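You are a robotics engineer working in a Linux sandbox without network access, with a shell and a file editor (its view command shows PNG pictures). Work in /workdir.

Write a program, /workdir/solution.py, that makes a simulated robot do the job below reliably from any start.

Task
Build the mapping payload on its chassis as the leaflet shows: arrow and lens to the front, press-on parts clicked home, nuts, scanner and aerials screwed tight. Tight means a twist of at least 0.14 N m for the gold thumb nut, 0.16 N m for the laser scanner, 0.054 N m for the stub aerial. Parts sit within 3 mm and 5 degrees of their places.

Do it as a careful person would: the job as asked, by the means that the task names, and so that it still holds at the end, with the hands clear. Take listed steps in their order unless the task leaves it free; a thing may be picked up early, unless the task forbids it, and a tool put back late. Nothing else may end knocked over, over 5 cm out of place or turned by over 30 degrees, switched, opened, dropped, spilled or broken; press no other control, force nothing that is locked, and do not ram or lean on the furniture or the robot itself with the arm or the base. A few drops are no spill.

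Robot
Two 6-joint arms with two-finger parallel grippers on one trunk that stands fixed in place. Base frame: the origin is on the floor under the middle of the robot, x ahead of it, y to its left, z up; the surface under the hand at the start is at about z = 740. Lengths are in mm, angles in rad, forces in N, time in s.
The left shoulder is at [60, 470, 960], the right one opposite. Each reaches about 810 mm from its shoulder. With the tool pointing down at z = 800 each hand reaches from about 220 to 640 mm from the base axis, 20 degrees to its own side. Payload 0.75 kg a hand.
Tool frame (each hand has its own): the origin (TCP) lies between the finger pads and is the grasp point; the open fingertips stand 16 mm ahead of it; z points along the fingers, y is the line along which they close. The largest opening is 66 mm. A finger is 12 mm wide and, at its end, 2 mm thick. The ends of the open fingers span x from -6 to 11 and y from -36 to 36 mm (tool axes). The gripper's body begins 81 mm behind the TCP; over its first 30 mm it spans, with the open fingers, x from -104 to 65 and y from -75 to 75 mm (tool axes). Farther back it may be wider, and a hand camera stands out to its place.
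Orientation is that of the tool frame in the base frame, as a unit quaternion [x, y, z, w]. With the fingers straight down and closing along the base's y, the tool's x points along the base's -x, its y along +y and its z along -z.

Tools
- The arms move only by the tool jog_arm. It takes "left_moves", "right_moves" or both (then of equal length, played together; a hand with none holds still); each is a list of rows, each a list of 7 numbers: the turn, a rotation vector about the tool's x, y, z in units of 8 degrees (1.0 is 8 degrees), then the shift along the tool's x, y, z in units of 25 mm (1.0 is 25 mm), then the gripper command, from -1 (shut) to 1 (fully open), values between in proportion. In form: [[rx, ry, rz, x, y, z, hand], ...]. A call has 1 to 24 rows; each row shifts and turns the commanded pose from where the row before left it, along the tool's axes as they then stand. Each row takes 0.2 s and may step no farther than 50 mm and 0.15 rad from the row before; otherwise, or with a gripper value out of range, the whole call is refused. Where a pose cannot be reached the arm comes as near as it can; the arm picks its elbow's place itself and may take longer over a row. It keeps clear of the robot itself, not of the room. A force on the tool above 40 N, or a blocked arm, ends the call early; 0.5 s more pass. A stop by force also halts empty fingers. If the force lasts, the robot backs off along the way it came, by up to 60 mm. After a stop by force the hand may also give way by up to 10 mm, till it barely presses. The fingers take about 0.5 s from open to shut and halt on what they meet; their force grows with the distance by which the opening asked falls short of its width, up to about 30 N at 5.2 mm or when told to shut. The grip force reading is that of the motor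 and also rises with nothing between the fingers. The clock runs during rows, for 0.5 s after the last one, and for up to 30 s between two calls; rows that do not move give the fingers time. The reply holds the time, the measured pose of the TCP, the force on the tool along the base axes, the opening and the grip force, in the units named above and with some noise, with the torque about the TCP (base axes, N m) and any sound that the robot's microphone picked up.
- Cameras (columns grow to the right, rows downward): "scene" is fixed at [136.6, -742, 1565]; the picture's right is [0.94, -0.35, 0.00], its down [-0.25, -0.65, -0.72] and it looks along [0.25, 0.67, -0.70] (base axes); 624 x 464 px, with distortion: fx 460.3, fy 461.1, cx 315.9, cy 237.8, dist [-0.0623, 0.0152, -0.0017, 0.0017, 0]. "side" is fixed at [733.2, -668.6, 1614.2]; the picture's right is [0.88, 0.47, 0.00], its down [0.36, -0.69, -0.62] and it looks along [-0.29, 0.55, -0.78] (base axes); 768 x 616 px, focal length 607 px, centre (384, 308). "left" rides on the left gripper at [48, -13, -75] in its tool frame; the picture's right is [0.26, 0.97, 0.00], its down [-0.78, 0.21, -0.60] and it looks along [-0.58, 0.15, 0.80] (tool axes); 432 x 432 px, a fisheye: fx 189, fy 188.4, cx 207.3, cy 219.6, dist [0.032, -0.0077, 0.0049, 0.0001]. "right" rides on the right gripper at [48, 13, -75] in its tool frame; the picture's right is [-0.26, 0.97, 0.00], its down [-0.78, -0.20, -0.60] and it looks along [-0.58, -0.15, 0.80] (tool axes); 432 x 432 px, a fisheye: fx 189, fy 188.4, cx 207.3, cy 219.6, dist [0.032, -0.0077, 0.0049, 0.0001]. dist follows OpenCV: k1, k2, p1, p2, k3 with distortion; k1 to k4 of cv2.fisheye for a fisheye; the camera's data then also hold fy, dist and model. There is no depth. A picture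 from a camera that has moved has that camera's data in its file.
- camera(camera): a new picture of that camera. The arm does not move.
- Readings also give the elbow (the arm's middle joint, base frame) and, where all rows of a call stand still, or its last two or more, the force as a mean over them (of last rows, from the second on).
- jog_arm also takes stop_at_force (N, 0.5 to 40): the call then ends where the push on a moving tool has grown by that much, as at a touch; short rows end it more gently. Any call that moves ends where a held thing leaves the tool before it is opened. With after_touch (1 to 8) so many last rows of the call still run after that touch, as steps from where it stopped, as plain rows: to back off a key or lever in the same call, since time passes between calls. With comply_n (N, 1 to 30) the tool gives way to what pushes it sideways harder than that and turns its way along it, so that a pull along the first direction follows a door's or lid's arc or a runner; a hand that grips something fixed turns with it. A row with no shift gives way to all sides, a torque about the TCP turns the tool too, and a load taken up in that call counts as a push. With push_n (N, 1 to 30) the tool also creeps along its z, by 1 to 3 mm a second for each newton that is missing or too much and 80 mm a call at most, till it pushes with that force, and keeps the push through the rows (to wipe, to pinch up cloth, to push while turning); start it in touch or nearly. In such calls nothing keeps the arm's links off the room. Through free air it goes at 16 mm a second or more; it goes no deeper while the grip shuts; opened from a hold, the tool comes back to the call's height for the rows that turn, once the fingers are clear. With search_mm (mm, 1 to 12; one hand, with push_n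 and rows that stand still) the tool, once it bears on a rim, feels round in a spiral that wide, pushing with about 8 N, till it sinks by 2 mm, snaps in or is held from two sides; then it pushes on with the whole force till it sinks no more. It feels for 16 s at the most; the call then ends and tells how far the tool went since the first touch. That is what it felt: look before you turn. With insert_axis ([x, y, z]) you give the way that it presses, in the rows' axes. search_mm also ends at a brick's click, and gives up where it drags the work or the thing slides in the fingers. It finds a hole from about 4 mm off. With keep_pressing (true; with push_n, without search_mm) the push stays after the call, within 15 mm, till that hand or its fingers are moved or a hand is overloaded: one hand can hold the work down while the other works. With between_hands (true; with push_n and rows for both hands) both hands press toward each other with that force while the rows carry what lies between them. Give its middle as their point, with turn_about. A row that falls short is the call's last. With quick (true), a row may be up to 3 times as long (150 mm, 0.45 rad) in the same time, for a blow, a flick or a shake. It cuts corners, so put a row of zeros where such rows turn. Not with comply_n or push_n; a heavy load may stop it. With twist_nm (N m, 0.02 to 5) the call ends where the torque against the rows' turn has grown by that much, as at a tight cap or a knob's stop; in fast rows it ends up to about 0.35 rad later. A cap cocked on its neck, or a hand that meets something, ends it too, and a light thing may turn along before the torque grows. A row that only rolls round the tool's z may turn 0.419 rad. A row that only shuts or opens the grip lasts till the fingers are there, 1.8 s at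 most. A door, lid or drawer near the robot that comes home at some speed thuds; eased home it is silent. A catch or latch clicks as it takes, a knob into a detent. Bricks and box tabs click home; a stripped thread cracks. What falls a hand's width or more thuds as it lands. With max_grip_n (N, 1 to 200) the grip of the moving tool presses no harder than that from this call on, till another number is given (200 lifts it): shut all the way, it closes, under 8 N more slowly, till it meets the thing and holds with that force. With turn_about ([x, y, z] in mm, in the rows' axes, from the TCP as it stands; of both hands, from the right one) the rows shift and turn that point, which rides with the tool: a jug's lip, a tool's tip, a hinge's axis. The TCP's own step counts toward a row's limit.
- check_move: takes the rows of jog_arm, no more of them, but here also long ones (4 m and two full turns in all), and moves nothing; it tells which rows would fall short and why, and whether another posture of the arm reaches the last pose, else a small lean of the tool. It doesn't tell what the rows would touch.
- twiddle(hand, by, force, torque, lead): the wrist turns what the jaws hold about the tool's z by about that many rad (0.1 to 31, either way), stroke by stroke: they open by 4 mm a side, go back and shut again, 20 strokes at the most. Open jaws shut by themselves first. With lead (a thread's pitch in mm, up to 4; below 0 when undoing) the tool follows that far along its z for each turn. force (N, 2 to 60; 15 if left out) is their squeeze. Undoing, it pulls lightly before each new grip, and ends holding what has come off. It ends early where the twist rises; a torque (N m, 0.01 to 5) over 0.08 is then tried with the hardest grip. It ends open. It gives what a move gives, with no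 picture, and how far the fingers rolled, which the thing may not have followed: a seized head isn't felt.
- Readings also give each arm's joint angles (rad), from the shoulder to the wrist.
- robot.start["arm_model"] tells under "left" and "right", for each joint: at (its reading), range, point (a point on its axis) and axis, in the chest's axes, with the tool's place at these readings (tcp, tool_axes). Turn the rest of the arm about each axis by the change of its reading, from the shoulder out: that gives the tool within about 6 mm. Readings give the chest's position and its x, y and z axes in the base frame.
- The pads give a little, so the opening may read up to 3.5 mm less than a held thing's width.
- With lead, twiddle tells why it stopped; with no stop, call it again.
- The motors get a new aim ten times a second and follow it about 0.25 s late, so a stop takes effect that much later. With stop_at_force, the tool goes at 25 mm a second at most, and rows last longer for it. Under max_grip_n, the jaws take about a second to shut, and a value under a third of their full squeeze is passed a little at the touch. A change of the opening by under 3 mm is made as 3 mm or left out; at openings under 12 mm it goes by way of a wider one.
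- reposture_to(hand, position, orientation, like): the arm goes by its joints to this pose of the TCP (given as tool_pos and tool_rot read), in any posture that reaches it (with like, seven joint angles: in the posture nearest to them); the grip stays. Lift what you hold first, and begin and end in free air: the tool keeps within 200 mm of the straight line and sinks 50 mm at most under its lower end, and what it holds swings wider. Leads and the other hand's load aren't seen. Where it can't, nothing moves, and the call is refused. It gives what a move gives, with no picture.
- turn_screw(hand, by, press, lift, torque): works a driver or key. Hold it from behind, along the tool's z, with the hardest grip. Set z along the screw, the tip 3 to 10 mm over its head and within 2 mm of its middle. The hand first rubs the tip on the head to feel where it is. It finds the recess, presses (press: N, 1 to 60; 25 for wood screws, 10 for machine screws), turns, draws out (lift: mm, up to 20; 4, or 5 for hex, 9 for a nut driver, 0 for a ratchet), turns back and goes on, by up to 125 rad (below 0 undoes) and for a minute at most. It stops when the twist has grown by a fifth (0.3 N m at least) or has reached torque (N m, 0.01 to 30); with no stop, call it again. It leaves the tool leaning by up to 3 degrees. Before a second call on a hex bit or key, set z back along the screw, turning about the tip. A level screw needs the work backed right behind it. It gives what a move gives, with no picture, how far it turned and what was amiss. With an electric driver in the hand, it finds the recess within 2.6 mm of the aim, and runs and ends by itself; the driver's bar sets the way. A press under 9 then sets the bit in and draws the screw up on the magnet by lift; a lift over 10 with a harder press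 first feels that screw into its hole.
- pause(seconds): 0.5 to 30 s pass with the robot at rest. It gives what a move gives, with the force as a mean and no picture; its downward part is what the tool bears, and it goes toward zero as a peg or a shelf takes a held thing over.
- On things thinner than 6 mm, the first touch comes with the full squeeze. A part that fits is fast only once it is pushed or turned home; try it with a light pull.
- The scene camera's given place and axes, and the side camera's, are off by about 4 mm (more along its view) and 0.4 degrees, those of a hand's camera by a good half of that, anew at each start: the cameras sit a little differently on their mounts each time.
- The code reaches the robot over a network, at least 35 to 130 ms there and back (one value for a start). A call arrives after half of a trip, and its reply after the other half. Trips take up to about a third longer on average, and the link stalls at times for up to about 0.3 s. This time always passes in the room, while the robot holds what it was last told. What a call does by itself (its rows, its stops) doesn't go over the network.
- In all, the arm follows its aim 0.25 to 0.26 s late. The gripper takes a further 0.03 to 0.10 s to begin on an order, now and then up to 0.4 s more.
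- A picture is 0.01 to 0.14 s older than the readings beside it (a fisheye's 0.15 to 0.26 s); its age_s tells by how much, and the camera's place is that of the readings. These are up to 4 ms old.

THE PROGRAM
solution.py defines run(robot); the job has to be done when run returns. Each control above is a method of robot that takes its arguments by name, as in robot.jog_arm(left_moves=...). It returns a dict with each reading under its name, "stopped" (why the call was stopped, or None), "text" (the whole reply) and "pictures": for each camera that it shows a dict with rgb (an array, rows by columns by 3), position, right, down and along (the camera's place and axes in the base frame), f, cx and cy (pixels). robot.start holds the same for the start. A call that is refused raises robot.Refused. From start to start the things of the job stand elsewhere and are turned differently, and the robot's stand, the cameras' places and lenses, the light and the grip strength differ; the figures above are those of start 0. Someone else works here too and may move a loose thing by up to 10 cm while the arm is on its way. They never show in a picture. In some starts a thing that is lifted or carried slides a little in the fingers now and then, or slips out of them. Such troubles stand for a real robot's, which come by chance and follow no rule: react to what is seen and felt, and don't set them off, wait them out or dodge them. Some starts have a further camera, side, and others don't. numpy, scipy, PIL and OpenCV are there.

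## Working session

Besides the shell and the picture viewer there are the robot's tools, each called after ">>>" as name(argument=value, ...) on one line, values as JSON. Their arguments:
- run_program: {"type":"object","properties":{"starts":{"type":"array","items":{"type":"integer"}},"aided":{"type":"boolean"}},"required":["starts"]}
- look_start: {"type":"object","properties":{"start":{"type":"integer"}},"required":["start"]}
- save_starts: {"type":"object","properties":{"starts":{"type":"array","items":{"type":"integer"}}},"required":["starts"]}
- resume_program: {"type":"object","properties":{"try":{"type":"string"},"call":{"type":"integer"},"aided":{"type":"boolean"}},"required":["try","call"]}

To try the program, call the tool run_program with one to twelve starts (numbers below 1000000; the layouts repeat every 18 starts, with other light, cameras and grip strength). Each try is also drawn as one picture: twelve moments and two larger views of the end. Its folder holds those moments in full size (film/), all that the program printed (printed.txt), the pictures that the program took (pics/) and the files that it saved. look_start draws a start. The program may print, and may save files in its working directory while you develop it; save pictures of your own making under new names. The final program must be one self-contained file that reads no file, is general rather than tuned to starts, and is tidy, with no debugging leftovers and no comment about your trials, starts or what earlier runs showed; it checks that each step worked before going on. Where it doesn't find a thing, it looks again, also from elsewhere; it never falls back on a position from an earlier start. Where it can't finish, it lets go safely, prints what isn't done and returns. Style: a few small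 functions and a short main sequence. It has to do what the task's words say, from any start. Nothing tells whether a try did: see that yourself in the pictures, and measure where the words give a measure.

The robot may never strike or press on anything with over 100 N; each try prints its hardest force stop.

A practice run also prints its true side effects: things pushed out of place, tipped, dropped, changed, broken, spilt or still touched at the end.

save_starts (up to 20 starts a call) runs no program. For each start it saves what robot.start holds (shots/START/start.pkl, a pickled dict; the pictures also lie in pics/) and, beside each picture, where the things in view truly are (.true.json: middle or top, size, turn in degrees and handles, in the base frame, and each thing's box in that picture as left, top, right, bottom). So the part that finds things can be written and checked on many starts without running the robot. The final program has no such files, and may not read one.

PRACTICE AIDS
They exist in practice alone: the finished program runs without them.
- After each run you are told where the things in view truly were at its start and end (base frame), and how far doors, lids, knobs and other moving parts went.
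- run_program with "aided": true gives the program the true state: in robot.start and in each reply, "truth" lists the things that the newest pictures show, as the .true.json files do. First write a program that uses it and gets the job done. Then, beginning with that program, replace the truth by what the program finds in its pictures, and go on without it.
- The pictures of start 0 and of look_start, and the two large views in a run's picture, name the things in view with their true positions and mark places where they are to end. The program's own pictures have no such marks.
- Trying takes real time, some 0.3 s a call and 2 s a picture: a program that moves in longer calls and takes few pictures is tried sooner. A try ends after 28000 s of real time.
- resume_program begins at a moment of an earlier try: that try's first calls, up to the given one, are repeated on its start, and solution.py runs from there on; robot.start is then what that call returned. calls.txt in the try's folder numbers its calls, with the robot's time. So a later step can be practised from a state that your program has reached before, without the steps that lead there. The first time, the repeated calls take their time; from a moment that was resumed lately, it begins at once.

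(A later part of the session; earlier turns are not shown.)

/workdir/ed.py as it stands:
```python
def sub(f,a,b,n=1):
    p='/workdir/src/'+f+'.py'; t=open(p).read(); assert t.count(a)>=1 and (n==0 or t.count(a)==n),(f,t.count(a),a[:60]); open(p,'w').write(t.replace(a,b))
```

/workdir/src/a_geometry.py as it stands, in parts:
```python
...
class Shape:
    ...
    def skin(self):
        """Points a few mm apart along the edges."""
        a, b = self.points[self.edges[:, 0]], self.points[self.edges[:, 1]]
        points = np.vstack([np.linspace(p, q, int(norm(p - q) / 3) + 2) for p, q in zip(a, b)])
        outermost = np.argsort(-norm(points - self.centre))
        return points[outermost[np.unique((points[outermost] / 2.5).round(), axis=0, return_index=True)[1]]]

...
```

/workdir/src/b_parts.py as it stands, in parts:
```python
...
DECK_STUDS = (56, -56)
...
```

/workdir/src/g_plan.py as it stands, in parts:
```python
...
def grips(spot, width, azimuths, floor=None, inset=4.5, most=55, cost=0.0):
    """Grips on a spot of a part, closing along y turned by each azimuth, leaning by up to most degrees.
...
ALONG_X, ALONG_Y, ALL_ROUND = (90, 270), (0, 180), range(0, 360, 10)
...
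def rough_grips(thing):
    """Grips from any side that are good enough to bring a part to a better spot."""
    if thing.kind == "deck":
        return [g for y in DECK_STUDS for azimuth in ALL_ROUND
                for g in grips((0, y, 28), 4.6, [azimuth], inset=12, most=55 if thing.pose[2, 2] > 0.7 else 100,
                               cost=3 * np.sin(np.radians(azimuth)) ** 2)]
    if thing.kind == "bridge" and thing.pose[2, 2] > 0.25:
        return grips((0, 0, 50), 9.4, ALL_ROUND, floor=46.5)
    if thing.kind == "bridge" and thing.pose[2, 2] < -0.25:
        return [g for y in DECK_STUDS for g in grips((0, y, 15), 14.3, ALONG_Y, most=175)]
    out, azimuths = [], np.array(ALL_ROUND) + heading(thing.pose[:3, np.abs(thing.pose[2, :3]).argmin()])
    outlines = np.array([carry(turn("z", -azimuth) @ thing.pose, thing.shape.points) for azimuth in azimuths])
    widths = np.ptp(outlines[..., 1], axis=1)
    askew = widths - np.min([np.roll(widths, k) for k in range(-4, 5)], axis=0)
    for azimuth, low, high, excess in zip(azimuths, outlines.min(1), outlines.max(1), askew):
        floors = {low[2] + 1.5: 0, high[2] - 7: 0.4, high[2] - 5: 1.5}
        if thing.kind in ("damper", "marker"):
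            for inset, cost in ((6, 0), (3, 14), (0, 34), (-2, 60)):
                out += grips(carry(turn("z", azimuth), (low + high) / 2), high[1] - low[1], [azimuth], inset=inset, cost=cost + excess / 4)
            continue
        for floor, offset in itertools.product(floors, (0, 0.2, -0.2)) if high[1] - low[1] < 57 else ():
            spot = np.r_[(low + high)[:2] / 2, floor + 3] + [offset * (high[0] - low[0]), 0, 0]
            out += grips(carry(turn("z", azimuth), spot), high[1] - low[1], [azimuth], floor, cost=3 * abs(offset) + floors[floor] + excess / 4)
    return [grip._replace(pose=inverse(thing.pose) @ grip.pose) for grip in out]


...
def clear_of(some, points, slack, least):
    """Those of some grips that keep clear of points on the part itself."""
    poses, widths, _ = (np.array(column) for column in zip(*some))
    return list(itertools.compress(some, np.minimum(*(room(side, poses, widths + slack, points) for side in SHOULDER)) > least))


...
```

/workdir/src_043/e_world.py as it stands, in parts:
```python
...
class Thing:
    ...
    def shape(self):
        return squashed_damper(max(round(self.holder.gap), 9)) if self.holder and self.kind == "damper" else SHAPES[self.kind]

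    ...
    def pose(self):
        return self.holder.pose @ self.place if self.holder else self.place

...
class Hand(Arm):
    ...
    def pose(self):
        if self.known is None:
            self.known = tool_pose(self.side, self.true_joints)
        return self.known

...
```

View /workdir/v/ends.png

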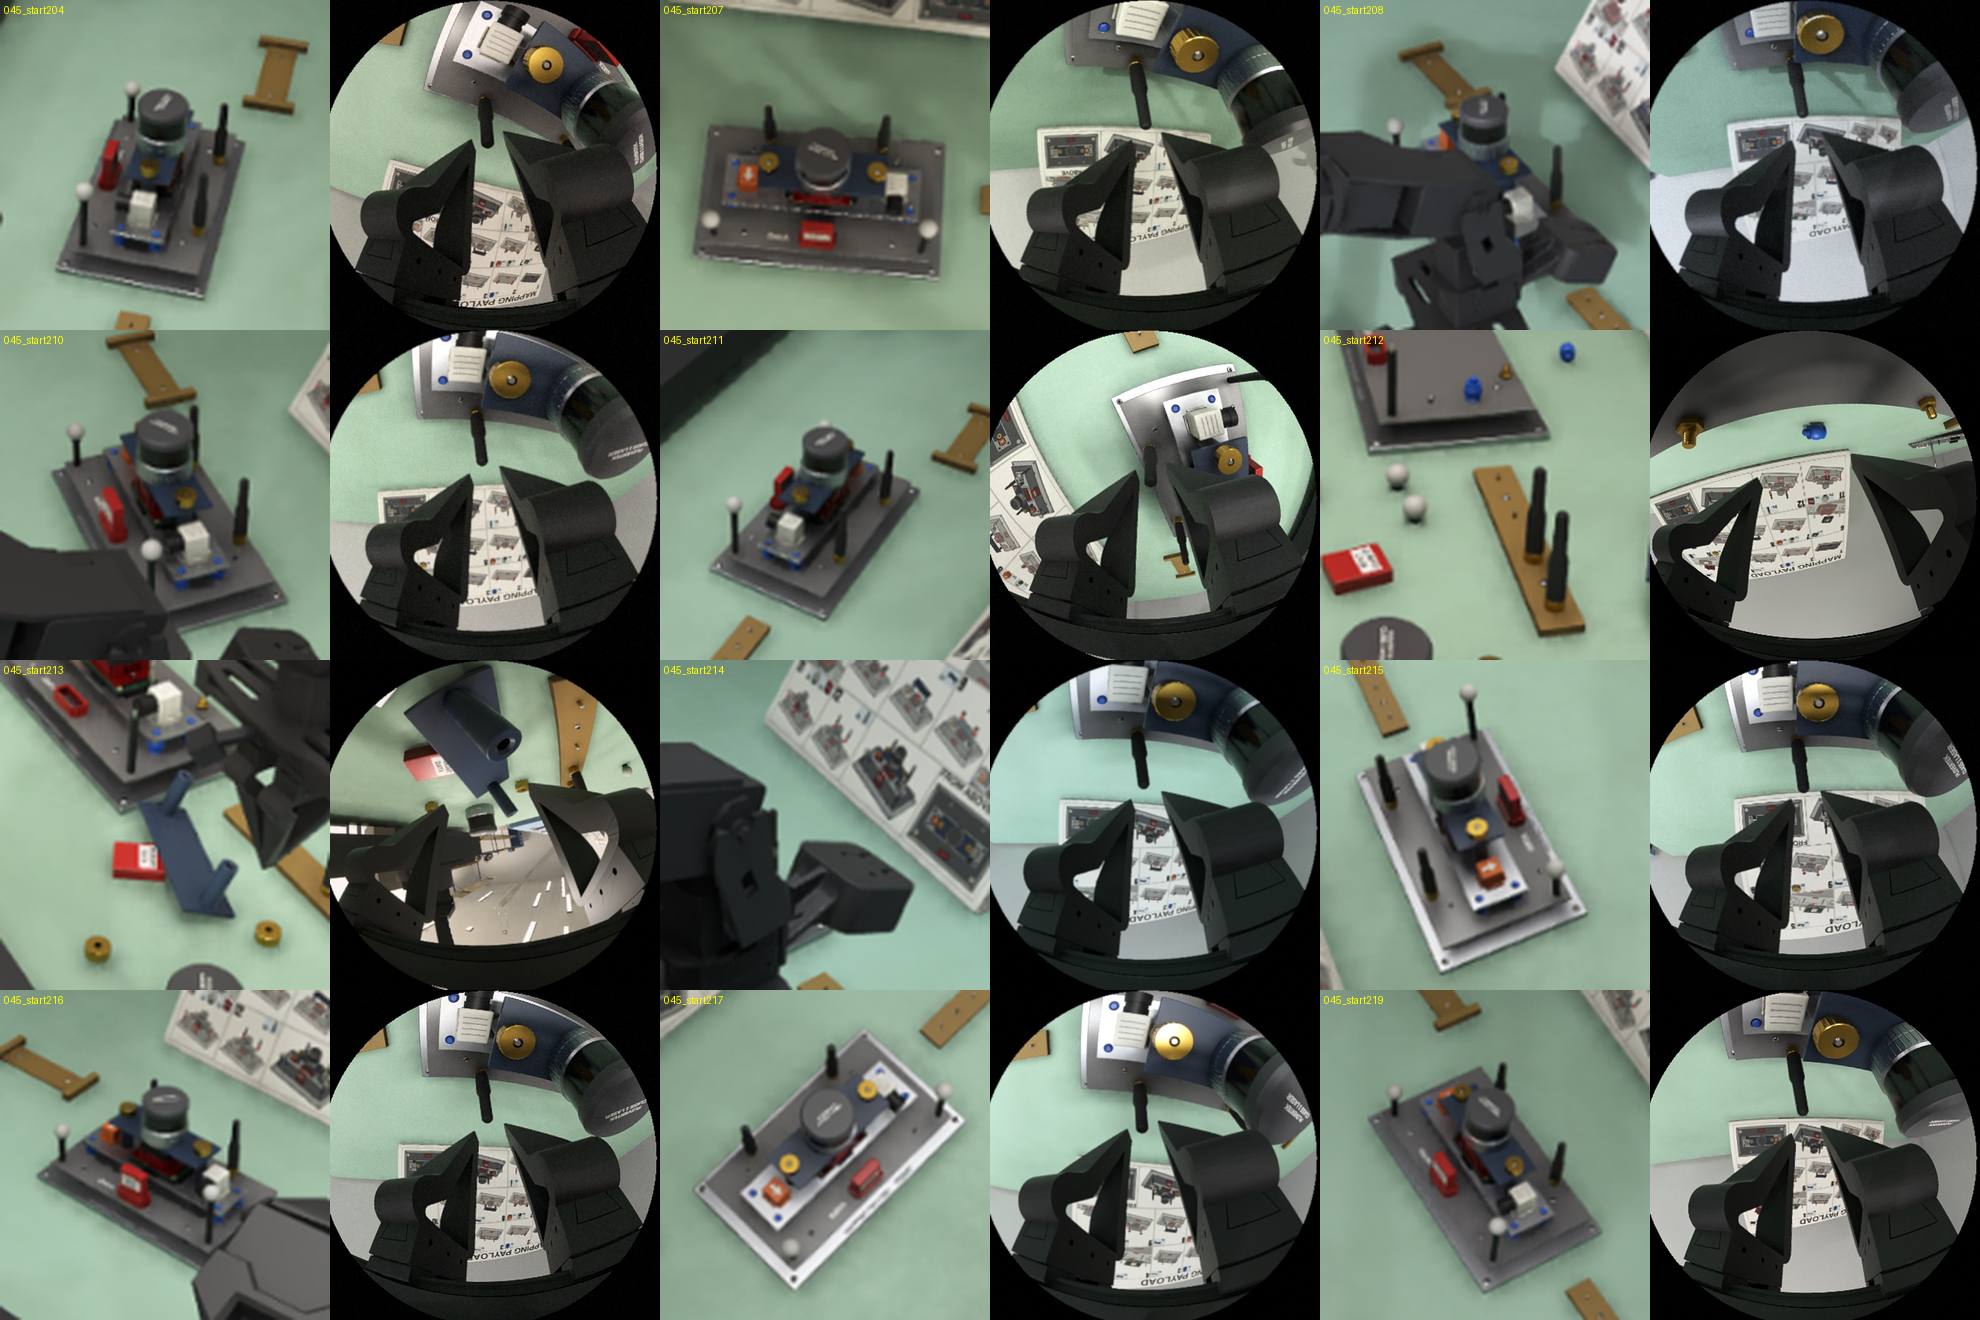

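```bash
cd /workdir && cat src/b_parts.py && cat src/f_find.py
```

```text
# ----------------------------------------------------------------------------
# The things of the job. A part's frame lies in the middle of its underside and
# is square to the chassis once the part is built in; the front is -x.
# ----------------------------------------------------------------------------

TABLE, ANYTHING = (150, 185, 160, 0.2), (120, 120, 120, 1.0)
GREY, STEEL, BLACK, HOLE = (112, 115, 110, 0.35), (150, 152, 150, 0.6), (42, 45, 42, 0.4), (25, 25, 22, 0.5)
WHITE, GOLD, YELLOW, BEIGE = (215, 222, 210, 0.2), (150, 132, 62, 0.6), (190, 165, 80, 0.3), (200, 200, 165, 0.25)
RED, WINE, ORANGE, WOOD = (170, 62, 58, 0.4), (100, 22, 20, 0.4), (200, 132, 90, 0.35), (132, 114, 69, 0.25)
PEARL, PRINT = (188, 192, 182, 0.25), (205, 208, 196, 0.7)
BLUE, NAVY, LAMINATE, SLATE = (52, 88, 165, 0.25), (55, 68, 80, 0.3), (48, 72, 55, 0.4), (80, 84, 81, 0.35)

PLATE_Z = 26.0
DAMPER_PINS = [(x, y) for y in (96, -96) for x in (19, -19)]
POSTS = [(-56, 112, 36), (-56, -112, 64)]
AERIAL_STUDS = [(58, 62), (58, -62)]
DECK_STUDS = (56, -56)


def pocket(x, y, size, lengths, z, wall, paint):
    """Four walls round an opening of the given size."""
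    sides = [box((size[0] / 2, size[0] / 2 + wall), lengths[1], z, paint).at(turn("z", a)) for a in (0, 180)]
    ends = [box(lengths[0], (size[1] / 2, size[1] / 2 + wall), z, paint).at(turn("z", a)) for a in (0, 180)]
    return [solid.at(shift(x, y)) for solid in sides + ends]


def chassis_shape():
    fittings = (
        [rod(4.4, (0, 5.8), STEEL, x, y, 10) for x, y in DAMPER_PINS]
        + [rod(d, z, GOLD, x, y, 12) for x, y in AERIAL_STUDS for d, z in ((11.7, (0, 3.7)), (6, (3.7, 11)))]
        + [rod(7.5, (0, height), BLACK, x, y, 12) for x, y, height in POSTS]
        + [rod(3, (height, height + 6), STEEL, x, y, 8) for x, y, height in POSTS]
        + pocket(-54, 0, (12.8, 34.8), (12.8, 34.8), (0, 11.7), 3.1, RED)
        + [box((-68, 69), 243.4, (-3.5, 0), GREY)])
    return Shape([solid.at(shift(z=PLATE_Z)) for solid in fittings], box((-80, 79), 269.4, (0, 8), STEEL))


def deck_shape():
    return Shape(
        box(58, 212, (0, 3), STEEL), [rod(4.6, (3, 61.6), STEEL, 0, y, 10) for y in DECK_STUDS],
        pocket(0, 0, (46, 71.2), (31.8, 21), (3, 7.6), 2.8, BLACK), mark(oblong((14, 19), 50), 3, YELLOW),
        pocket(0, 79, (23, 20.8), (17.9, 16.5), (3, 7.5), 2.5, ORANGE),
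        pocket(0, -78, (25, 23), (19.8, 17.9), (3, 7.5), 2.5, WHITE),
        [mark(ring(3.9, 12, x, y), 3, ANYTHING) for x, y in DAMPER_PINS])


def board_shape():
    return Shape(
        box(45, 70, (0, 6.4), LAMINATE), box(23.8, 23.8, (6.4, 9.3), WHITE),
        [box(28, (y - 5, y + 5), (6.4, 9.3), BLACK) for y in (26, -26)], [rod(3.1, (9.3, 16), STEEL, 0, y, 8) for y in (26, -26)],
        [mark(oblong((x - 2, x + 2), (y - 3, y + 3)), 7.7, BEIGE) for x in (18, -18) for y in (-30, -10, 10, 30)])


def sink_shape():
    tabs = [box((20.4, 22.8), (y - 3, y + 3), (2.4, 17.3), WINE).at(turn("z", a)) for y in (15, -15) for a in (0, 90, 180, 270)]
    return Shape(box(45.6, 62, (0, 2.4), WINE), box(39.3, 39.5, (2.4, 13.3), WINE), tabs,
                 [mark(ring(2.2, 10, 0, y), 2.4, ANYTHING) for y in (26, -26)])


def camera_shape():
    forward = shift(-12, 0, 18) @ turn("y", -90)
    return Shape(box(23.6, 21, (0, 29.6), WHITE), [rod(d, z, BLACK).at(forward) for d, z in ((17, (0, 9)), (18.3, (9, 16.1)))])


def sensor_shape():
    arrow = [mark([(-8.4, 0), (0.2, 6), (0.2, -6)], 19.5, WHITE), mark(oblong((0.2, 7.4), 4.4), 19.5, WHITE)]
    return Shape(box(21.5, 19.6, (0, 19.5), ORANGE), arrow)


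def bridge_shape():
    return Shape(box(47.8, 132, (42.2, 45.5), NAVY), rod(9.4, (45.5, 53), STEEL),
                 [rod(14.3, (0, 42.2), NAVY, 0, y) for y in DECK_STUDS], [mark(ring(2.9, 10, 0, y), 45.5, HOLE) for y in DECK_STUDS])


def leaflet_shape():
    lean = turn("y", 29)
    shape = Shape(box((0, 3), 420, (2, 312), PRINT).at(lean), box((0, 190), 420, (0, 2), PRINT))
    shape.skin = np.vstack([shape.skin, carry(lean, list(itertools.product([0], range(-210, 211, 14), range(0, 312, 14))))])
    return shape


SHAPES = {
    "leaflet": leaflet_shape(), "rack": Shape(box(32, 195, (0, 8), WOOD)),
    "cradle": Shape(box(42, 130, (0, 4), WOOD), [box(66, (y - 5, y + 5), (0, 12), WOOD) for y in (70, -70)]),
    "chassis": chassis_shape(), "deck": deck_shape(), "board": board_shape(), "heat sink": sink_shape(),
    "camera": camera_shape(), "motion sensor": sensor_shape(), "bridge": bridge_shape(),
    "damper": Shape(rod(13.4, (0, 3.2), BLUE), ball(16, 8, BLUE), rod(13.4, (12.7, 16), BLUE), rod(6.5, (16, 21.2), BLUE, count=12),
                    mark(ring(2.5, 10), 0, HOLE).at(turn("x", 180))),
    "fan": Shape(box(39.6, 39.6, (0, 9.8), BLACK), mark(ring(6.8, 16), 10.3, WHITE)),
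    "nut": Shape(rod(20, (3.1, 12.3), GOLD, count=24), rod(11, (0, 3.1), GOLD), mark(ring(2.6, 10), 12.3, HOLE)),
    "scanner": Shape(rod(56, (0, 18.3), STEEL, count=36), rod(51.4, (18.3, 41.4), HOLE, count=36),
                     lathe([(27.4, 41.4), (27.4, 48.1), (24.9, 51)], SLATE, count=36)),
    "marker": Shape(ball(18, 12, PEARL), rod(9, (0, 4.5), BLACK)),
    "drive": Shape(box(11, 33.6, (0, 43.7), RED), mark(oblong((21.3, 36.7), 27.5), 5.5, WHITE).at(turn("y", -90))),
    "aerial": Shape(rod(13.5, (0, 9.2), GOLD, count=12), lathe([(6.65, 9.2), (6.65, 38.6), (5.2, 41)], BLACK, count=12),
                    lathe([(5.2, 41), (4.15, 75.4), (2.6, 77)], BLACK, count=12)),
}


@functools.lru_cache(None)
def squashed_damper(gap):
    return Shape([solid.at(np.diag([1, min((gap + 1.3) / 16, 1), 1, 1])) for solid in SHAPES["damper"].solids])


# The turn about z after which a part looks the same again; 0 for round ones.
SYMMETRY = {"damper": 0, "nut": 0, "scanner": 0, "marker": 0, "aerial": 0, "fan": 90, "board": 180, "heat sink": 180, "bridge": 180,
            "rack": 180, "cradle": 180}

# Parts that come lying on their side: their pose over a spot of the table.
LYING = {
    "damper": shift(-8, 0, 8) @ turn("y", 90),
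    "camera": shift(0, -15, 11) @ turn("x", -90),
    "drive": shift(-22, 0, 6) @ turn("y", 90),
}

# A part that has fallen on its back may rest aslant.
ASLANT = {"bridge": [shift(z=51.2) @ turn("y", 159)]}


def off_table(edge):
    """The robot's own stand, and the floor that shows between it and the near edge of the table."""
    return Shape(box((-200, 186), 1400, (700, 836), ANYTHING), box((-200, edge), 1400, (700, TABLE_Z), ANYTHING)), np.eye(4)


# The hand, in its tool frame.
TIP, PAD = np.array([4.0, 0.0, 16.0]), np.array([4.0, 0.0, 11.0])
MOUNT = {side: shift(47.65, 12.6 * sign, -74.65) for side, sign in (("left", -1), ("right", 1))}
MOUNT["left"][:3, :3] = Rotation.from_matrix([[0.2562, -0.7755, -0.577], [0.9666, 0.2055, 0.153], [0, -0.597, 0.8023]]).as_matrix()
MOUNT["right"][:3, :3] = MOUNT["left"][:3, :3] * [[-1, 1, 1], [1, -1, -1], [-1, 1, 1]]


def finger_piece(outline, y):
    """A piece of a finger from its outline in x and z; the finger tapers toward its tip."""
    return Solid([(x, np.sign(y) * (abs(y) + np.interp(z, (-55, -38.2, 16), face)), z) for x, z in outline
                  for face in ((6.7, 5, -0.34), (24.4, 22.4, 0.8))], BLACK)


@functools.lru_cache(None)
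def fingers_shape(gap):
    """The fingers as a camera sees them."""
    knuckle = [(21.9 + 6.9 * np.cos(a), -50.3 + 6.9 * np.sin(a)) for a in np.radians(np.arange(-90, 46, 22.5))]
    outlines = [
        [(-0.4, 16), (9.2, 16), (2.2, 1.2), (-11, -38.2), (-20.6, -38.2)],
        [(-11, -38.2), (-20.6, -38.2), (-26.9, -55.2), (-16.7, -55.2)],
        [(-0.4, 16), (9.2, 16), (20.2, -38.2), (10, -38.2), (2.2, 1.2)],
        [(20.2, -38.2), (10, -38.2), (14.2, -46.2)] + knuckle,
        oblong((-17.3, 22.1), (-79.6, -55.2))]
    return Shape([finger_piece(outline, y) for outline in outlines for y in (gap / 2 + 1e-3, -gap / 2 - 1e-3)],
                 box((-25, 17.4), 150, (-98, -76.2), BLACK))


@functools.lru_cache(None)
def hand_shape(side, gap):
    """All the room that a hand takes up."""
    outlines = [[(-1, 16), (9.5, 16), (20.5, -38.2), (-21, -38.2)], [(20.5, -38.2), (-21, -38.2), (30, -50), (-28, -55), (25, -76), (-20, -76)]]
    camera = [(20, -84), (20, -98), (38, -76), (56, -68), (68, -82), (52, -97)]
    bracket = [(-104, -95), (-112, -124), (-70, -142), (-24, -132), (-24, -83)]
    return Shape([finger_piece(outline, y) for outline in outlines for y in (gap / 2 + 1e-3, -gap / 2 - 1e-3)],
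                 box((-24, 24), 152, (-100, -74), BLACK), rod(80, (-225, -128), BLACK, count=8),
                 Solid([(x, MOUNT[side][1, 3] + y, z) for x, z in camera for y in (-12, 12)], BLACK),
                 Solid([(x, y, z) for x, z in bracket for y in (-23, 23)], BLACK))


# ----------------------------------------------------------------------------
# Finding things: a shape is drawn in many poses and compared with the picture
# ----------------------------------------------------------------------------

Find = collections.namedtuple("Find", "score pose")
SURE = 0.38
MIRRORING = ("nut",)  # A flat metal top shows the lamps instead of its colour in some views.
FIXTURES = {"rack": shift(17.3, -274.6), "cradle": shift(97.8, 284.3)}
STOCK = [["leaflet", "bridge", "deck", "scanner"],
         ["board", "heat sink", "fan", "drive", "motion sensor", "camera"] + ["aerial"] * 2 + ["damper"] * 4 + ["nut"] * 2 + ["marker"] * 2]


def density(colours, paints, shade):
    """The odds of colours (points by anything by 3) for lit paints as against any colour, allowing for shade and gleam."""
    tone = paints[:, :3]
    scatter = (shade ** 2 * tone[:, :, None] * tone[:, None] + (70 * paints[:, 3, None, None]) ** 2
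               + (3.5 + 0.025 * norm(tone))[:, None, None] ** 2 * np.eye(3))
    root = np.linalg.cholesky(np.linalg.inv(scatter))
    misses = (colours - tone[:, None]).astype(np.float32) @ root.astype(np.float32)
    gleam = (150 * paints[:, 3:, None] * root.sum(1, keepdims=True)).astype(np.float32)
    plain, gleaming = ((1 + (each ** 2).sum(-1) / 6) ** -4.5 for each in (misses, misses - gleam))
    return np.linalg.det(root)[:, None].astype(np.float32) * (2.4e5 * plain + 0.6e5 * gleaming)


def evidence(own, explained):
    """What a colour tells for a new thing, from its odds for that thing and for what is known."""
    return np.log((0.75 * own + 0.25 + 0.01 * explained) / (1 + 0.1 * explained))


class Sight:
    """A picture, with the odds for each pixel that it shows what is known to be there."""

    def __init__(self, picture, scene, edge=150):
        self.picture = picture
        self.pixels, self.rays = picture.grid(3)
        _, thing, _, _, paint = cast(scene[-2:] + [off_table(edge)], picture.pose[:3, 3], self.rays)
        hidden = (thing >= 0) | (paint[:, 3] >= 1) | ~picture.shows(self.pixels, 6).ravel()
        table = density(picture.even.reshape(1, -1, 3), np.array([[*(0.95 * np.array(TABLE[:3])), 0.08]]), 0.2)
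        self.layers = np.dstack([table.reshape(picture.rgb.shape[:2]), ~self.enlarged(hidden)]).astype(np.float32)
        self.explain(scene[:-2])

    def enlarged(self, mask):
        mask = mask.reshape(self.pixels.shape[:2]).astype(np.uint8)
        return cv2.dilate(cv2.resize(mask, self.picture.rgb.shape[1::-1], interpolation=cv2.INTER_NEAREST), np.ones((5, 5))) > 0

    def explain(self, scene, hiding=False):
        """Allows for the colours of further things, and for what they may be hiding."""
        _, thing, _, _, paint = cast(scene, self.picture.pose[:3, 3], self.rays)
        for each in np.unique(paint[thing >= 0], axis=0):
            mask = self.enlarged((thing >= 0) & (paint == each).all(1))
            odds = density(self.picture.even[mask][None], each[None] * [0.9, 0.9, 0.9, 1], 0.3)[0]
            self.layers[mask, 0] = np.maximum(self.layers[mask, 0], 6 * odds + (3000 if tuple(each) == PRINT else 10))
        if hiding:
            self.layers[self.enlarged(thing >= 0), 1] = 0

    def read(self, points):
        """At each point: the colour, the odds that it is explained, and whether it is open to view."""
        pixels = self.picture.project(points)
        explained, open_to_view = np.moveaxis(self.picture.colours(pixels, self.layers), -1, 0)
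        return self.picture.colours(pixels, self.picture.even), explained, open_to_view

    def worth(self, points):
        """How well points can be seen: the more the nearer and the steeper."""
        sight = self.picture.pose[:3, 3] - points
        return self.read(points)[2] * (300 * sight[..., 2] / (sight ** 2).sum(-1)) ** 2

    def match(self, shape, pose, offsets, cells=22):
        """The best of some shifts of a pose; the score is the evidence for the thing, summed over its face in mm2."""
        eye = self.picture.pose[:3, 3]
        ahead = unit(carry(pose, shape.centre) - eye)
        across = unit(np.cross(ahead, pose[:3, np.argmax(shape.high - shape.low)] + 0.01))
        axes = np.array([across, np.cross(ahead, across)])
        corners = carry(pose, shape.points) - eye
        seen = corners @ axes.T / (corners @ ahead)[:, None]
        step = np.sqrt(np.ptp(seen, axis=0).prod()) / cells
        grid = np.stack(np.meshgrid(*(np.arange(a - 2 * step, b + 2.5 * step, step) for a, b in zip(seen.min(0), seen.max(0)))), -1)
        rays = unit(ahead + grid.reshape(-1, 2) @ axes)
        depth, thing, _, normal, paint = cast([(shape, pose)], eye, rays)
        hit = thing == 0
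        if not hit.any():
            return Find(-np.inf, pose)
        rim = ~hit & (cv2.dilate(hit.reshape(grid.shape[:2]).astype(np.uint8), np.ones((5, 5))).ravel() > 0)
        points = eye + np.vstack([rays[hit] * depth[hit, None], rays[rim] * depth[hit].mean()])
        colours, explained, open_to_view = self.read(points[:, None] + offsets)
        count = hit.sum()
        own = density(colours[:count], np.c_[lit(paint, normal), paint[:, 3]][hit], 0.27)
        votes = np.vstack([evidence(own, explained[:count]), np.log((1 + explained[count:]) / (6 + explained[count:]))])
        scores = (votes * open_to_view).sum(0) * (step * depth[hit].mean()) ** 2
        return Find(scores.max(), shift(*offsets[scores.argmax()]) @ pose)


def lattice(reach, count):
    """Level shifts on a square grid."""
    ticks = np.linspace(-reach, reach, count)
    return np.array(list(itertools.product(ticks, ticks, [0])))


@functools.lru_cache(None)
def attitudes(kind):
    """The ways in which a kind can rest on a level spot, the usual one first."""
    shape = SHAPES[kind]
    hull = ConvexHull(shape.points)
    heights = -(hull.equations[:, :3] @ shape.balance + hull.equations[:, 3])
    found = [LYING.get(kind, np.eye(4)), *ASLANT.get(kind, ())]
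    for down in [-UP, *np.eye(3), *-np.eye(3)]:
        near = hull.equations[:, :3] @ down > 0.85
        normal = hull.equations[near, :3][np.argmin(heights[near] - 0.3 * hull.equations[near, :3] @ down)] if near.any() else -found[0][2, :3]
        period = SYMMETRY.get(kind, 360)
        if all(abs(normal[2] + other[2, 2]) > 0.3 or (period and abs(normal[2]) < 0.95 and abs(wrapped(heading(normal) - heading(-other[2]), period)) > 20)
               for other in found):
            pose = np.eye(4)
            pose[:3, :3] = Rotation.align_vectors([-UP], [normal])[0].as_matrix()
            found.append(shift(z=-carry(pose, shape.points)[:, 2].min()) @ pose)
    return [shift(*-carry(pose, shape.centre)[:2]) @ pose for pose in found]


def from_above(scene, spots):
    """The top of a scene over some spots: its height and its paint."""
    eye = np.array([400, 0, 1e5])
    depth, thing, _, _, paint = cast(scene, eye, unit(np.c_[spots[:, :2], np.full(len(spots), TABLE_Z)] - eye))
    return np.where(thing >= 0, eye[2] - np.sqrt(np.where(thing >= 0, depth, 1e5) ** 2 - norm(spots[:, :2] - eye[:2]) ** 2), TABLE_Z), paint


def suspects(sights, ground, kind, attitude, count):
    """The spots of the ground, a grid of points, where the pictures show most of a kind's colours."""
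    shape = SHAPES[kind]
    step = shape.radius / 12
    tops, paints = from_above([(shape, shift(400, 0, TABLE_Z) @ attitude)], lattice(shape.radius, 25) + [400, 0, 0])
    own = tops > TABLE_Z
    paints, shares = np.unique(paints[own], axis=0, return_counts=True)
    points = ground + (np.median(tops[own]) - TABLE_Z) * UP
    total, weight = np.full(ground.shape[:2], -0.1), np.full(ground.shape[:2], 0.1)
    for sight in sights:
        colours, explained, _ = sight.read(points)
        odd, worth = explained < 300, sight.worth(points)
        odds = np.zeros(odd.shape)
        odds[odd] = shares @ density(np.tile(colours[odd], (len(paints), 1, 1)), paints, 0.27) / shares.sum()
        total += worth * evidence(odds + 0.7, explained).clip(-1)
        weight += worth
    size = np.sqrt(own.sum()) * step / 4
    scores = cv2.GaussianBlur(total / weight, (0, 0), 0.3 * size)
    peaks = (scores == cv2.dilate(scores, np.ones((int(size) + 3,) * 2))) & (scores > (-0.97 if kind in MIRRORING else -0.5))
    return ground[peaks][np.argsort(-scores[peaks])[:count]]


def best_sights(sights, point, radius, count=3):
    around = (point + lattice(0.6 * radius, 3))[None]
    return sorted(sights, key=lambda sight: -sight.worth(around).mean() ** 0.5 * sight.read(around)[2].mean() ** 3)[:count]


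def posed(sights, kind, spot, way):
    """The few poses near a spot of the ground that suit the colours of the pictures best, for one way to rest."""
    shape = SHAPES[kind]
    count, overall = (6, max) if kind in MIRRORING else (3, np.mean)
    sights = best_sights(sights, spot + 10 * UP, shape.radius, count)
    reach, finds = 5 + 0.3 * shape.radius, []
    period = (SYMMETRY.get(kind, 360) or 1) if abs(way[2, 2]) > 0.95 else 360
    yaws = range(-20, 21, 5) if kind == "leaflet" else range(0, period, 15)
    for find in best([sights[0].match(shape, shift(*spot) @ turn("z", yaw) @ way, lattice(reach, 7), 11) for yaw in yaws], 4):
        score, pose = sights[0].match(shape, find.pose, lattice(reach / 4, 5))
        finds.append(Find(overall([score] + [sight.match(shape, pose, lattice(3, 3)).score for sight in sights[1:]]), pose))
    return best(finds, 4)


def best(finds, count=1):
    return sorted(finds, key=lambda find: -find.score)[:count]


def fitted(world, sights, thing, pose, learn=True):
    """Fits a thing that was found at a pose to the edges in the best pictures of it; tells how well it fits."""
    propped = thing.kind == "deck" or carry(pose, thing.shape.points)[:, 2].min() > TABLE_Z + 1
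    world.reset(thing, pose, spread(5, 4, 5, 7) if propped else spread(4, 0.5, 0.7, 8))
    qualities = []
    for sight in best_sights(sights, thing.centre, thing.shape.radius):
        with world.recalled(sight.picture):
            qualities.append(world.fit(sight.picture, thing, learn=learn))
    thing.lost = not learn
    return (max(qualities) + np.mean(qualities)) / 2


def judged(world, sights, thing, spot, ways):
    """How a thing lies at a spot, if it is there at all and not another of its kind; the score is by its edges and its colours.

    The first way to rest and the usual one are likelier than the others."""
    area, finds = thing.shape.radius ** 2, []
    if any(other.kind == thing.kind and norm((other.centre - spot)[:2]) < 12 for other in world.known):
        return Find(0, None)
    for way in ways:
        rare = max(way[2, :3] @ likely[2, :3] for likely in (ways[0], attitudes(thing.kind)[0])) < 0.8
        finds += [Find(0.1 * score / area - 0.08 * rare, pose) for score, pose in posed(sights, thing.kind, spot, way)[:2 if len(ways) > 1 else 3]]
    return best([Find(max(score, -0.15) + fitted(world, sights, thing, pose, False), pose) for score, pose in best(finds, 3 + len(ways))])[0]


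def candidates(world, sights, ground, thing, ways, count):
    """The likeliest poses of a thing anywhere on the ground, no two of them in one place."""
    shape, chosen = thing.shape, []
    rough = [posed(sights, thing.kind, spot, ways[0])[0] for spot in suspects(sights, ground, thing.kind, ways[0], count + 8)]
    spots = [under(ground, carry(find.pose, shape.centre)) for find in best(rough, count + 3)]
    for find in best([judged(world, sights, thing, spot, ways) for spot in spots], len(spots)):
        if find.score > SURE and all(norm(carry(find.pose, shape.centre) - carry(other.pose, shape.centre)) > 14 for other in chosen):
            chosen.append(find)
    return chosen


def grid_of(low, high):
    return np.stack(np.meshgrid(*(np.arange(a, b, 4.0) for a, b in zip(low, high)), [TABLE_Z], indexing="ij"), -1)[:, :, 0]


def table_edges(sights):
    """The corners of the green table top, as far as it is within reach."""
    spots = grid_of((170, -760), (860, 760))
    green, seen = np.zeros(spots.shape[:2]), np.zeros(spots.shape[:2])
    for sight in sights:
        worth = sight.worth(spots)
        green += worth * sight.picture.colours(sight.picture.project(spots), sight.picture.table)
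        seen += worth
    xs, ys = spots[green.sum(1) > 0.3 * seen.sum(1), 0, 0], spots[0, green.sum(0) > 0.45 * seen.sum(0), 1]
    return (xs.min() + 4, ys.min() + 28), (xs.max(), ys.max() - 28)


def ground_of(world, near=(0, 0), reach=np.inf):
    """A grid over the table and over what stands on it."""
    spots = grid_of(*np.clip([np.subtract(near[:2], reach), np.add(near[:2], reach)], *world.table))
    tops, _ = from_above([(thing.shape, thing.pose) for thing in world.known if not thing.holder], spots.reshape(-1, 3))
    spots[..., 2] = cv2.medianBlur(tops.reshape(spots.shape[:2]).astype(np.float32), 3)
    return spots


def under(ground, point):
    """The spot of the ground under a point."""
    spots = ground.reshape(-1, 3)
    return np.r_[point[:2], spots[norm(spots[:, :2] - point[:2]).argmin(), 2]]


def sights_of(world, pictures):
    sights = []
    for picture in pictures:
        with world.recalled(picture):
            sights.append(Sight(picture, world.scene(picture.hand), world.table[0][0] if world.table else 150))
    return sights


def usual_ways(kind):
    """How a kind rests at the start; the long deck may lie propped on something."""
    props = [shift(z=6), shift(z=12), shift(z=10) @ turn("y", 19), shift(z=10) @ turn("y", -19)] * (kind == "deck")
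    return attitudes(kind)[:1] + props


def take_stock(world, pictures):
    """Finds all the things in pictures of the whole table, the plainest first, and each on what was found before."""
    for kind, place in FIXTURES.items():
        world.attach(world.add(kind), world.chassis, place, spread(1, 0.2, 0.1, 0.3))
    world.table = table_edges(sights_of(world, pictures))
    sights = sights_of(world, pictures)
    for kinds in STOCK:
        ground = ground_of(world)
        for kind, count in collections.Counter(kinds).items():
            things = [world.add(kind) for _ in range(count)]
            for thing, find in zip(things, candidates(world, sights, ground, things[0], usual_ways(kind), count)):
                note(world, "found", kind, find.score, find.pose[:3, 3])
                fitted(world, sights, thing, find.pose)
                for sight in sights:
                    sight.explain([(thing.shape, thing.pose)], hiding=kind == "deck")
```

```bash
cd /workdir && python3 - <<'E'
from ed import sub
sub('g_plan','''    if thing.kind == "bridge" and thing.pose[2, 2] > 0.25:
        return grips((0, 0, 50), 9.4, ALL_ROUND, floor=46.5)
    if thing.kind == "bridge" and thing.pose[2, 2] < -0.25:
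        return [g for y in DECK_STUDS for g in grips((0, y, 15), 14.3, ALONG_Y, most=175)]
''','''    if thing.kind == "bridge":
        legs = [g for y in DECK_STUDS for z in (8, 15) for g in grips((0, y, z), 14.3, ALONG_Y, most=175, cost=1)] * int(thing.pose[2, 2] < 0.9)
        return grips((0, 0, 50), 9.4, ALL_ROUND, floor=46.5) + clear_of(legs, thing.shape.skin[thing.shape.skin[:, 2] > 42], 6, 1)
''')
E
grep -n "def clear_of" -A5 src/g_plan.py; cat sv2.py | head -30; time python3 r6.py
```

```text
154:def clear_of(some, points, slack, least):
155-    """Those of some grips that keep clear of points on the part itself."""
156-    poses, widths, _ = (np.array(column) for column in zip(*some))
157-    return list(itertools.compress(some, np.minimum(*(room(side, poses, widths + slack, points) for side in SHOULDER)) > least))
158-
159-
from dev import *
from t3 import truth_of
from sv import ortho, raw_pose
class R: pass
def surveyed(run):
    run=sorted(glob.glob('/workdir/runs/%s'%run))[0]; log=readlog(run); cams={r['n']:r['reply']['pictures'] for r in log if r['what']=='camera'}
    if os.path.exists(run+'/ck_survey.pkl'):
        w,ex=load(R(),run+'/ck_survey.pkl'); lst=ex['pics']
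    else:
        w,ex=load(R(),run+'/ck_step0.pkl'); n0=pickle.load(open(run+'/log.pkl','rb')) and [r['n'] for r in log if r['what']=='note' and r['text'].startswith('found')][0]
        w.things=[w.chassis]; w.doubt=w.doubt[:54,:54].copy(); w.table=None; lst=[]
        for h in w.hands:
            for n in [n for n in cams if n<=n0 and h.side in cams[n]][-7:]:
                j=solve(h.side,Picture(cams[n][h.side]).pose@inverse(MOUNT[h.side]))
                lst.append((h.side,[(j,66) if x is h else (x.joints_for(PARKING[x.side]),66) for x in w.hands],n))
    pics=[]
    for side,moment,n in lst:
        h=[h for h in w.hands if h.side==side][0]; p=Picture(cams[n][side]); p.hand=h; p.moment=moment; p.shot=n; j=moment[w.hands.index(h)][0]
        p.tool=tool_pose(side,j+h.error(j)-h.errors[STRAY]); p.pose=p.tool@nudged(MOUNT[side],h.errors[CAMERA]); pics.append(p)
        with w.recalled(p): p.balance(w.scene(h))
    return w,pics
MARK={11:[(324,-157),(634,-204)],13:[(623,-80),(370,-558)],16:[(281,-182),(399,-30)],17:[(418,-33),(308,-368)],0:[(316,-276),(369,-225)],1:[(297,-103),(626,-228)],2:[(330,-86),(318,-495)],3:[(462,-185),(477,45)],4:[(360,-155),(288,-203)],6:[(476,-443),(601,-79)],7:[(264,-170),(336,-352)],12:[(662,-156),(645,-76)],14:[(443,-230),(437,-186)],15:[(572,-120),(576,-409)],5:[(568,29),(564,-318)],10:[(698,-331),(610,-390)],8:[(600,20),(276,-32)],9:[(384,32),(303,-114)]}
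def judge(w,truth):
    out=[]
    for x in w.things:
        c=[T for k,T in truth if k==x.kind]; sh=x.shape; bad='LOST' if x.lost else ''
        if c:
            T=min(c,key=lambda T:norm(carry(T,sh.centre)-x.centre)); d=x.centre-carry(T,sh.centre); yaw=wrapped(np.degrees(difference(T,x.pose)[5]),SYMMETRY.get(x.kind,360) or (360 if x.kind=='damper' else 1))
            if norm(d)>14 or abs(wrapped(yaw,180))>12: bad+='!!%s%.0f'%(d.round().astype(int),yaw)
        if x.kind=='leaflet': bad+=str(x.pose[:2,3].round().astype(int))+'%.0f'%heading(x.pose[:3,0])
bridge -17
  right 13.6 right lean 29>58 tilt 159>72 at [ 567.36 -321.89  750.1 ] gripcost 1 1.1s
  right 1.8 right lean 40>55 tilt 72>nan at [260.   0. 740.] gripcost 0 1.1s
  plan 0.6 right lean 10>10 tilt nan>0 at [452.16 -49.36 786.43] gripcost 0 0.0s
bridge 163
  right 12.8 right lean 39>50 tilt 159>70 at [ 567.55 -321.57  748.03] gripcost 1 1.2s
  right 1.6 right lean 38>55 tilt 70>nan at [260.   0. 740.] gripcost 0 1.2s
  plan 0.6 right lean 10>10 tilt nan>0 at [452.16 -49.36 786.43] gripcost 0 0.0s
bridge 60
  right 12.8 right lean 39>50 tilt 159>70 at [ 567.55 -321.57  748.03] gripcost 1 1.1s
  right 1.6 right lean 38>55 tilt 70>nan at [260.   0. 740.] gripcost 0 1.1s
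  plan 0.6 right lean 10>10 tilt nan>0 at [452.16 -49.36 786.43] gripcost 0 0.0s
bridge 110
  right 13.6 right lean 49>40 tilt 159>70 at [ 580.   -324.9   748.03] gripcost 1 1.2s
  right 1.0 right lean 26>50 tilt 70>0 at [ 260. -140.  740.] gripcost 0 1.2s
  plan 0.4 right lean 15>15 tilt 0>0 at [452.16 -49.36 786.43] gripcost 0 0.0s
[[  0.     0.99  -0.14 642.37]
 [  0.    -0.14  -0.99  14.42]
 [ -1.     0.    -0.   747.98]
 [  0.     0.     0.     1.  ]]
  none 0.669330358505249/workdir/r6.py:2: RuntimeWarning: invalid value encountered in arccos
  def lean(T): return np.degrees(np.arccos(-T[2,2]))

real	0m11.150s
user	0m10.917s
sys	0m0.133s
```

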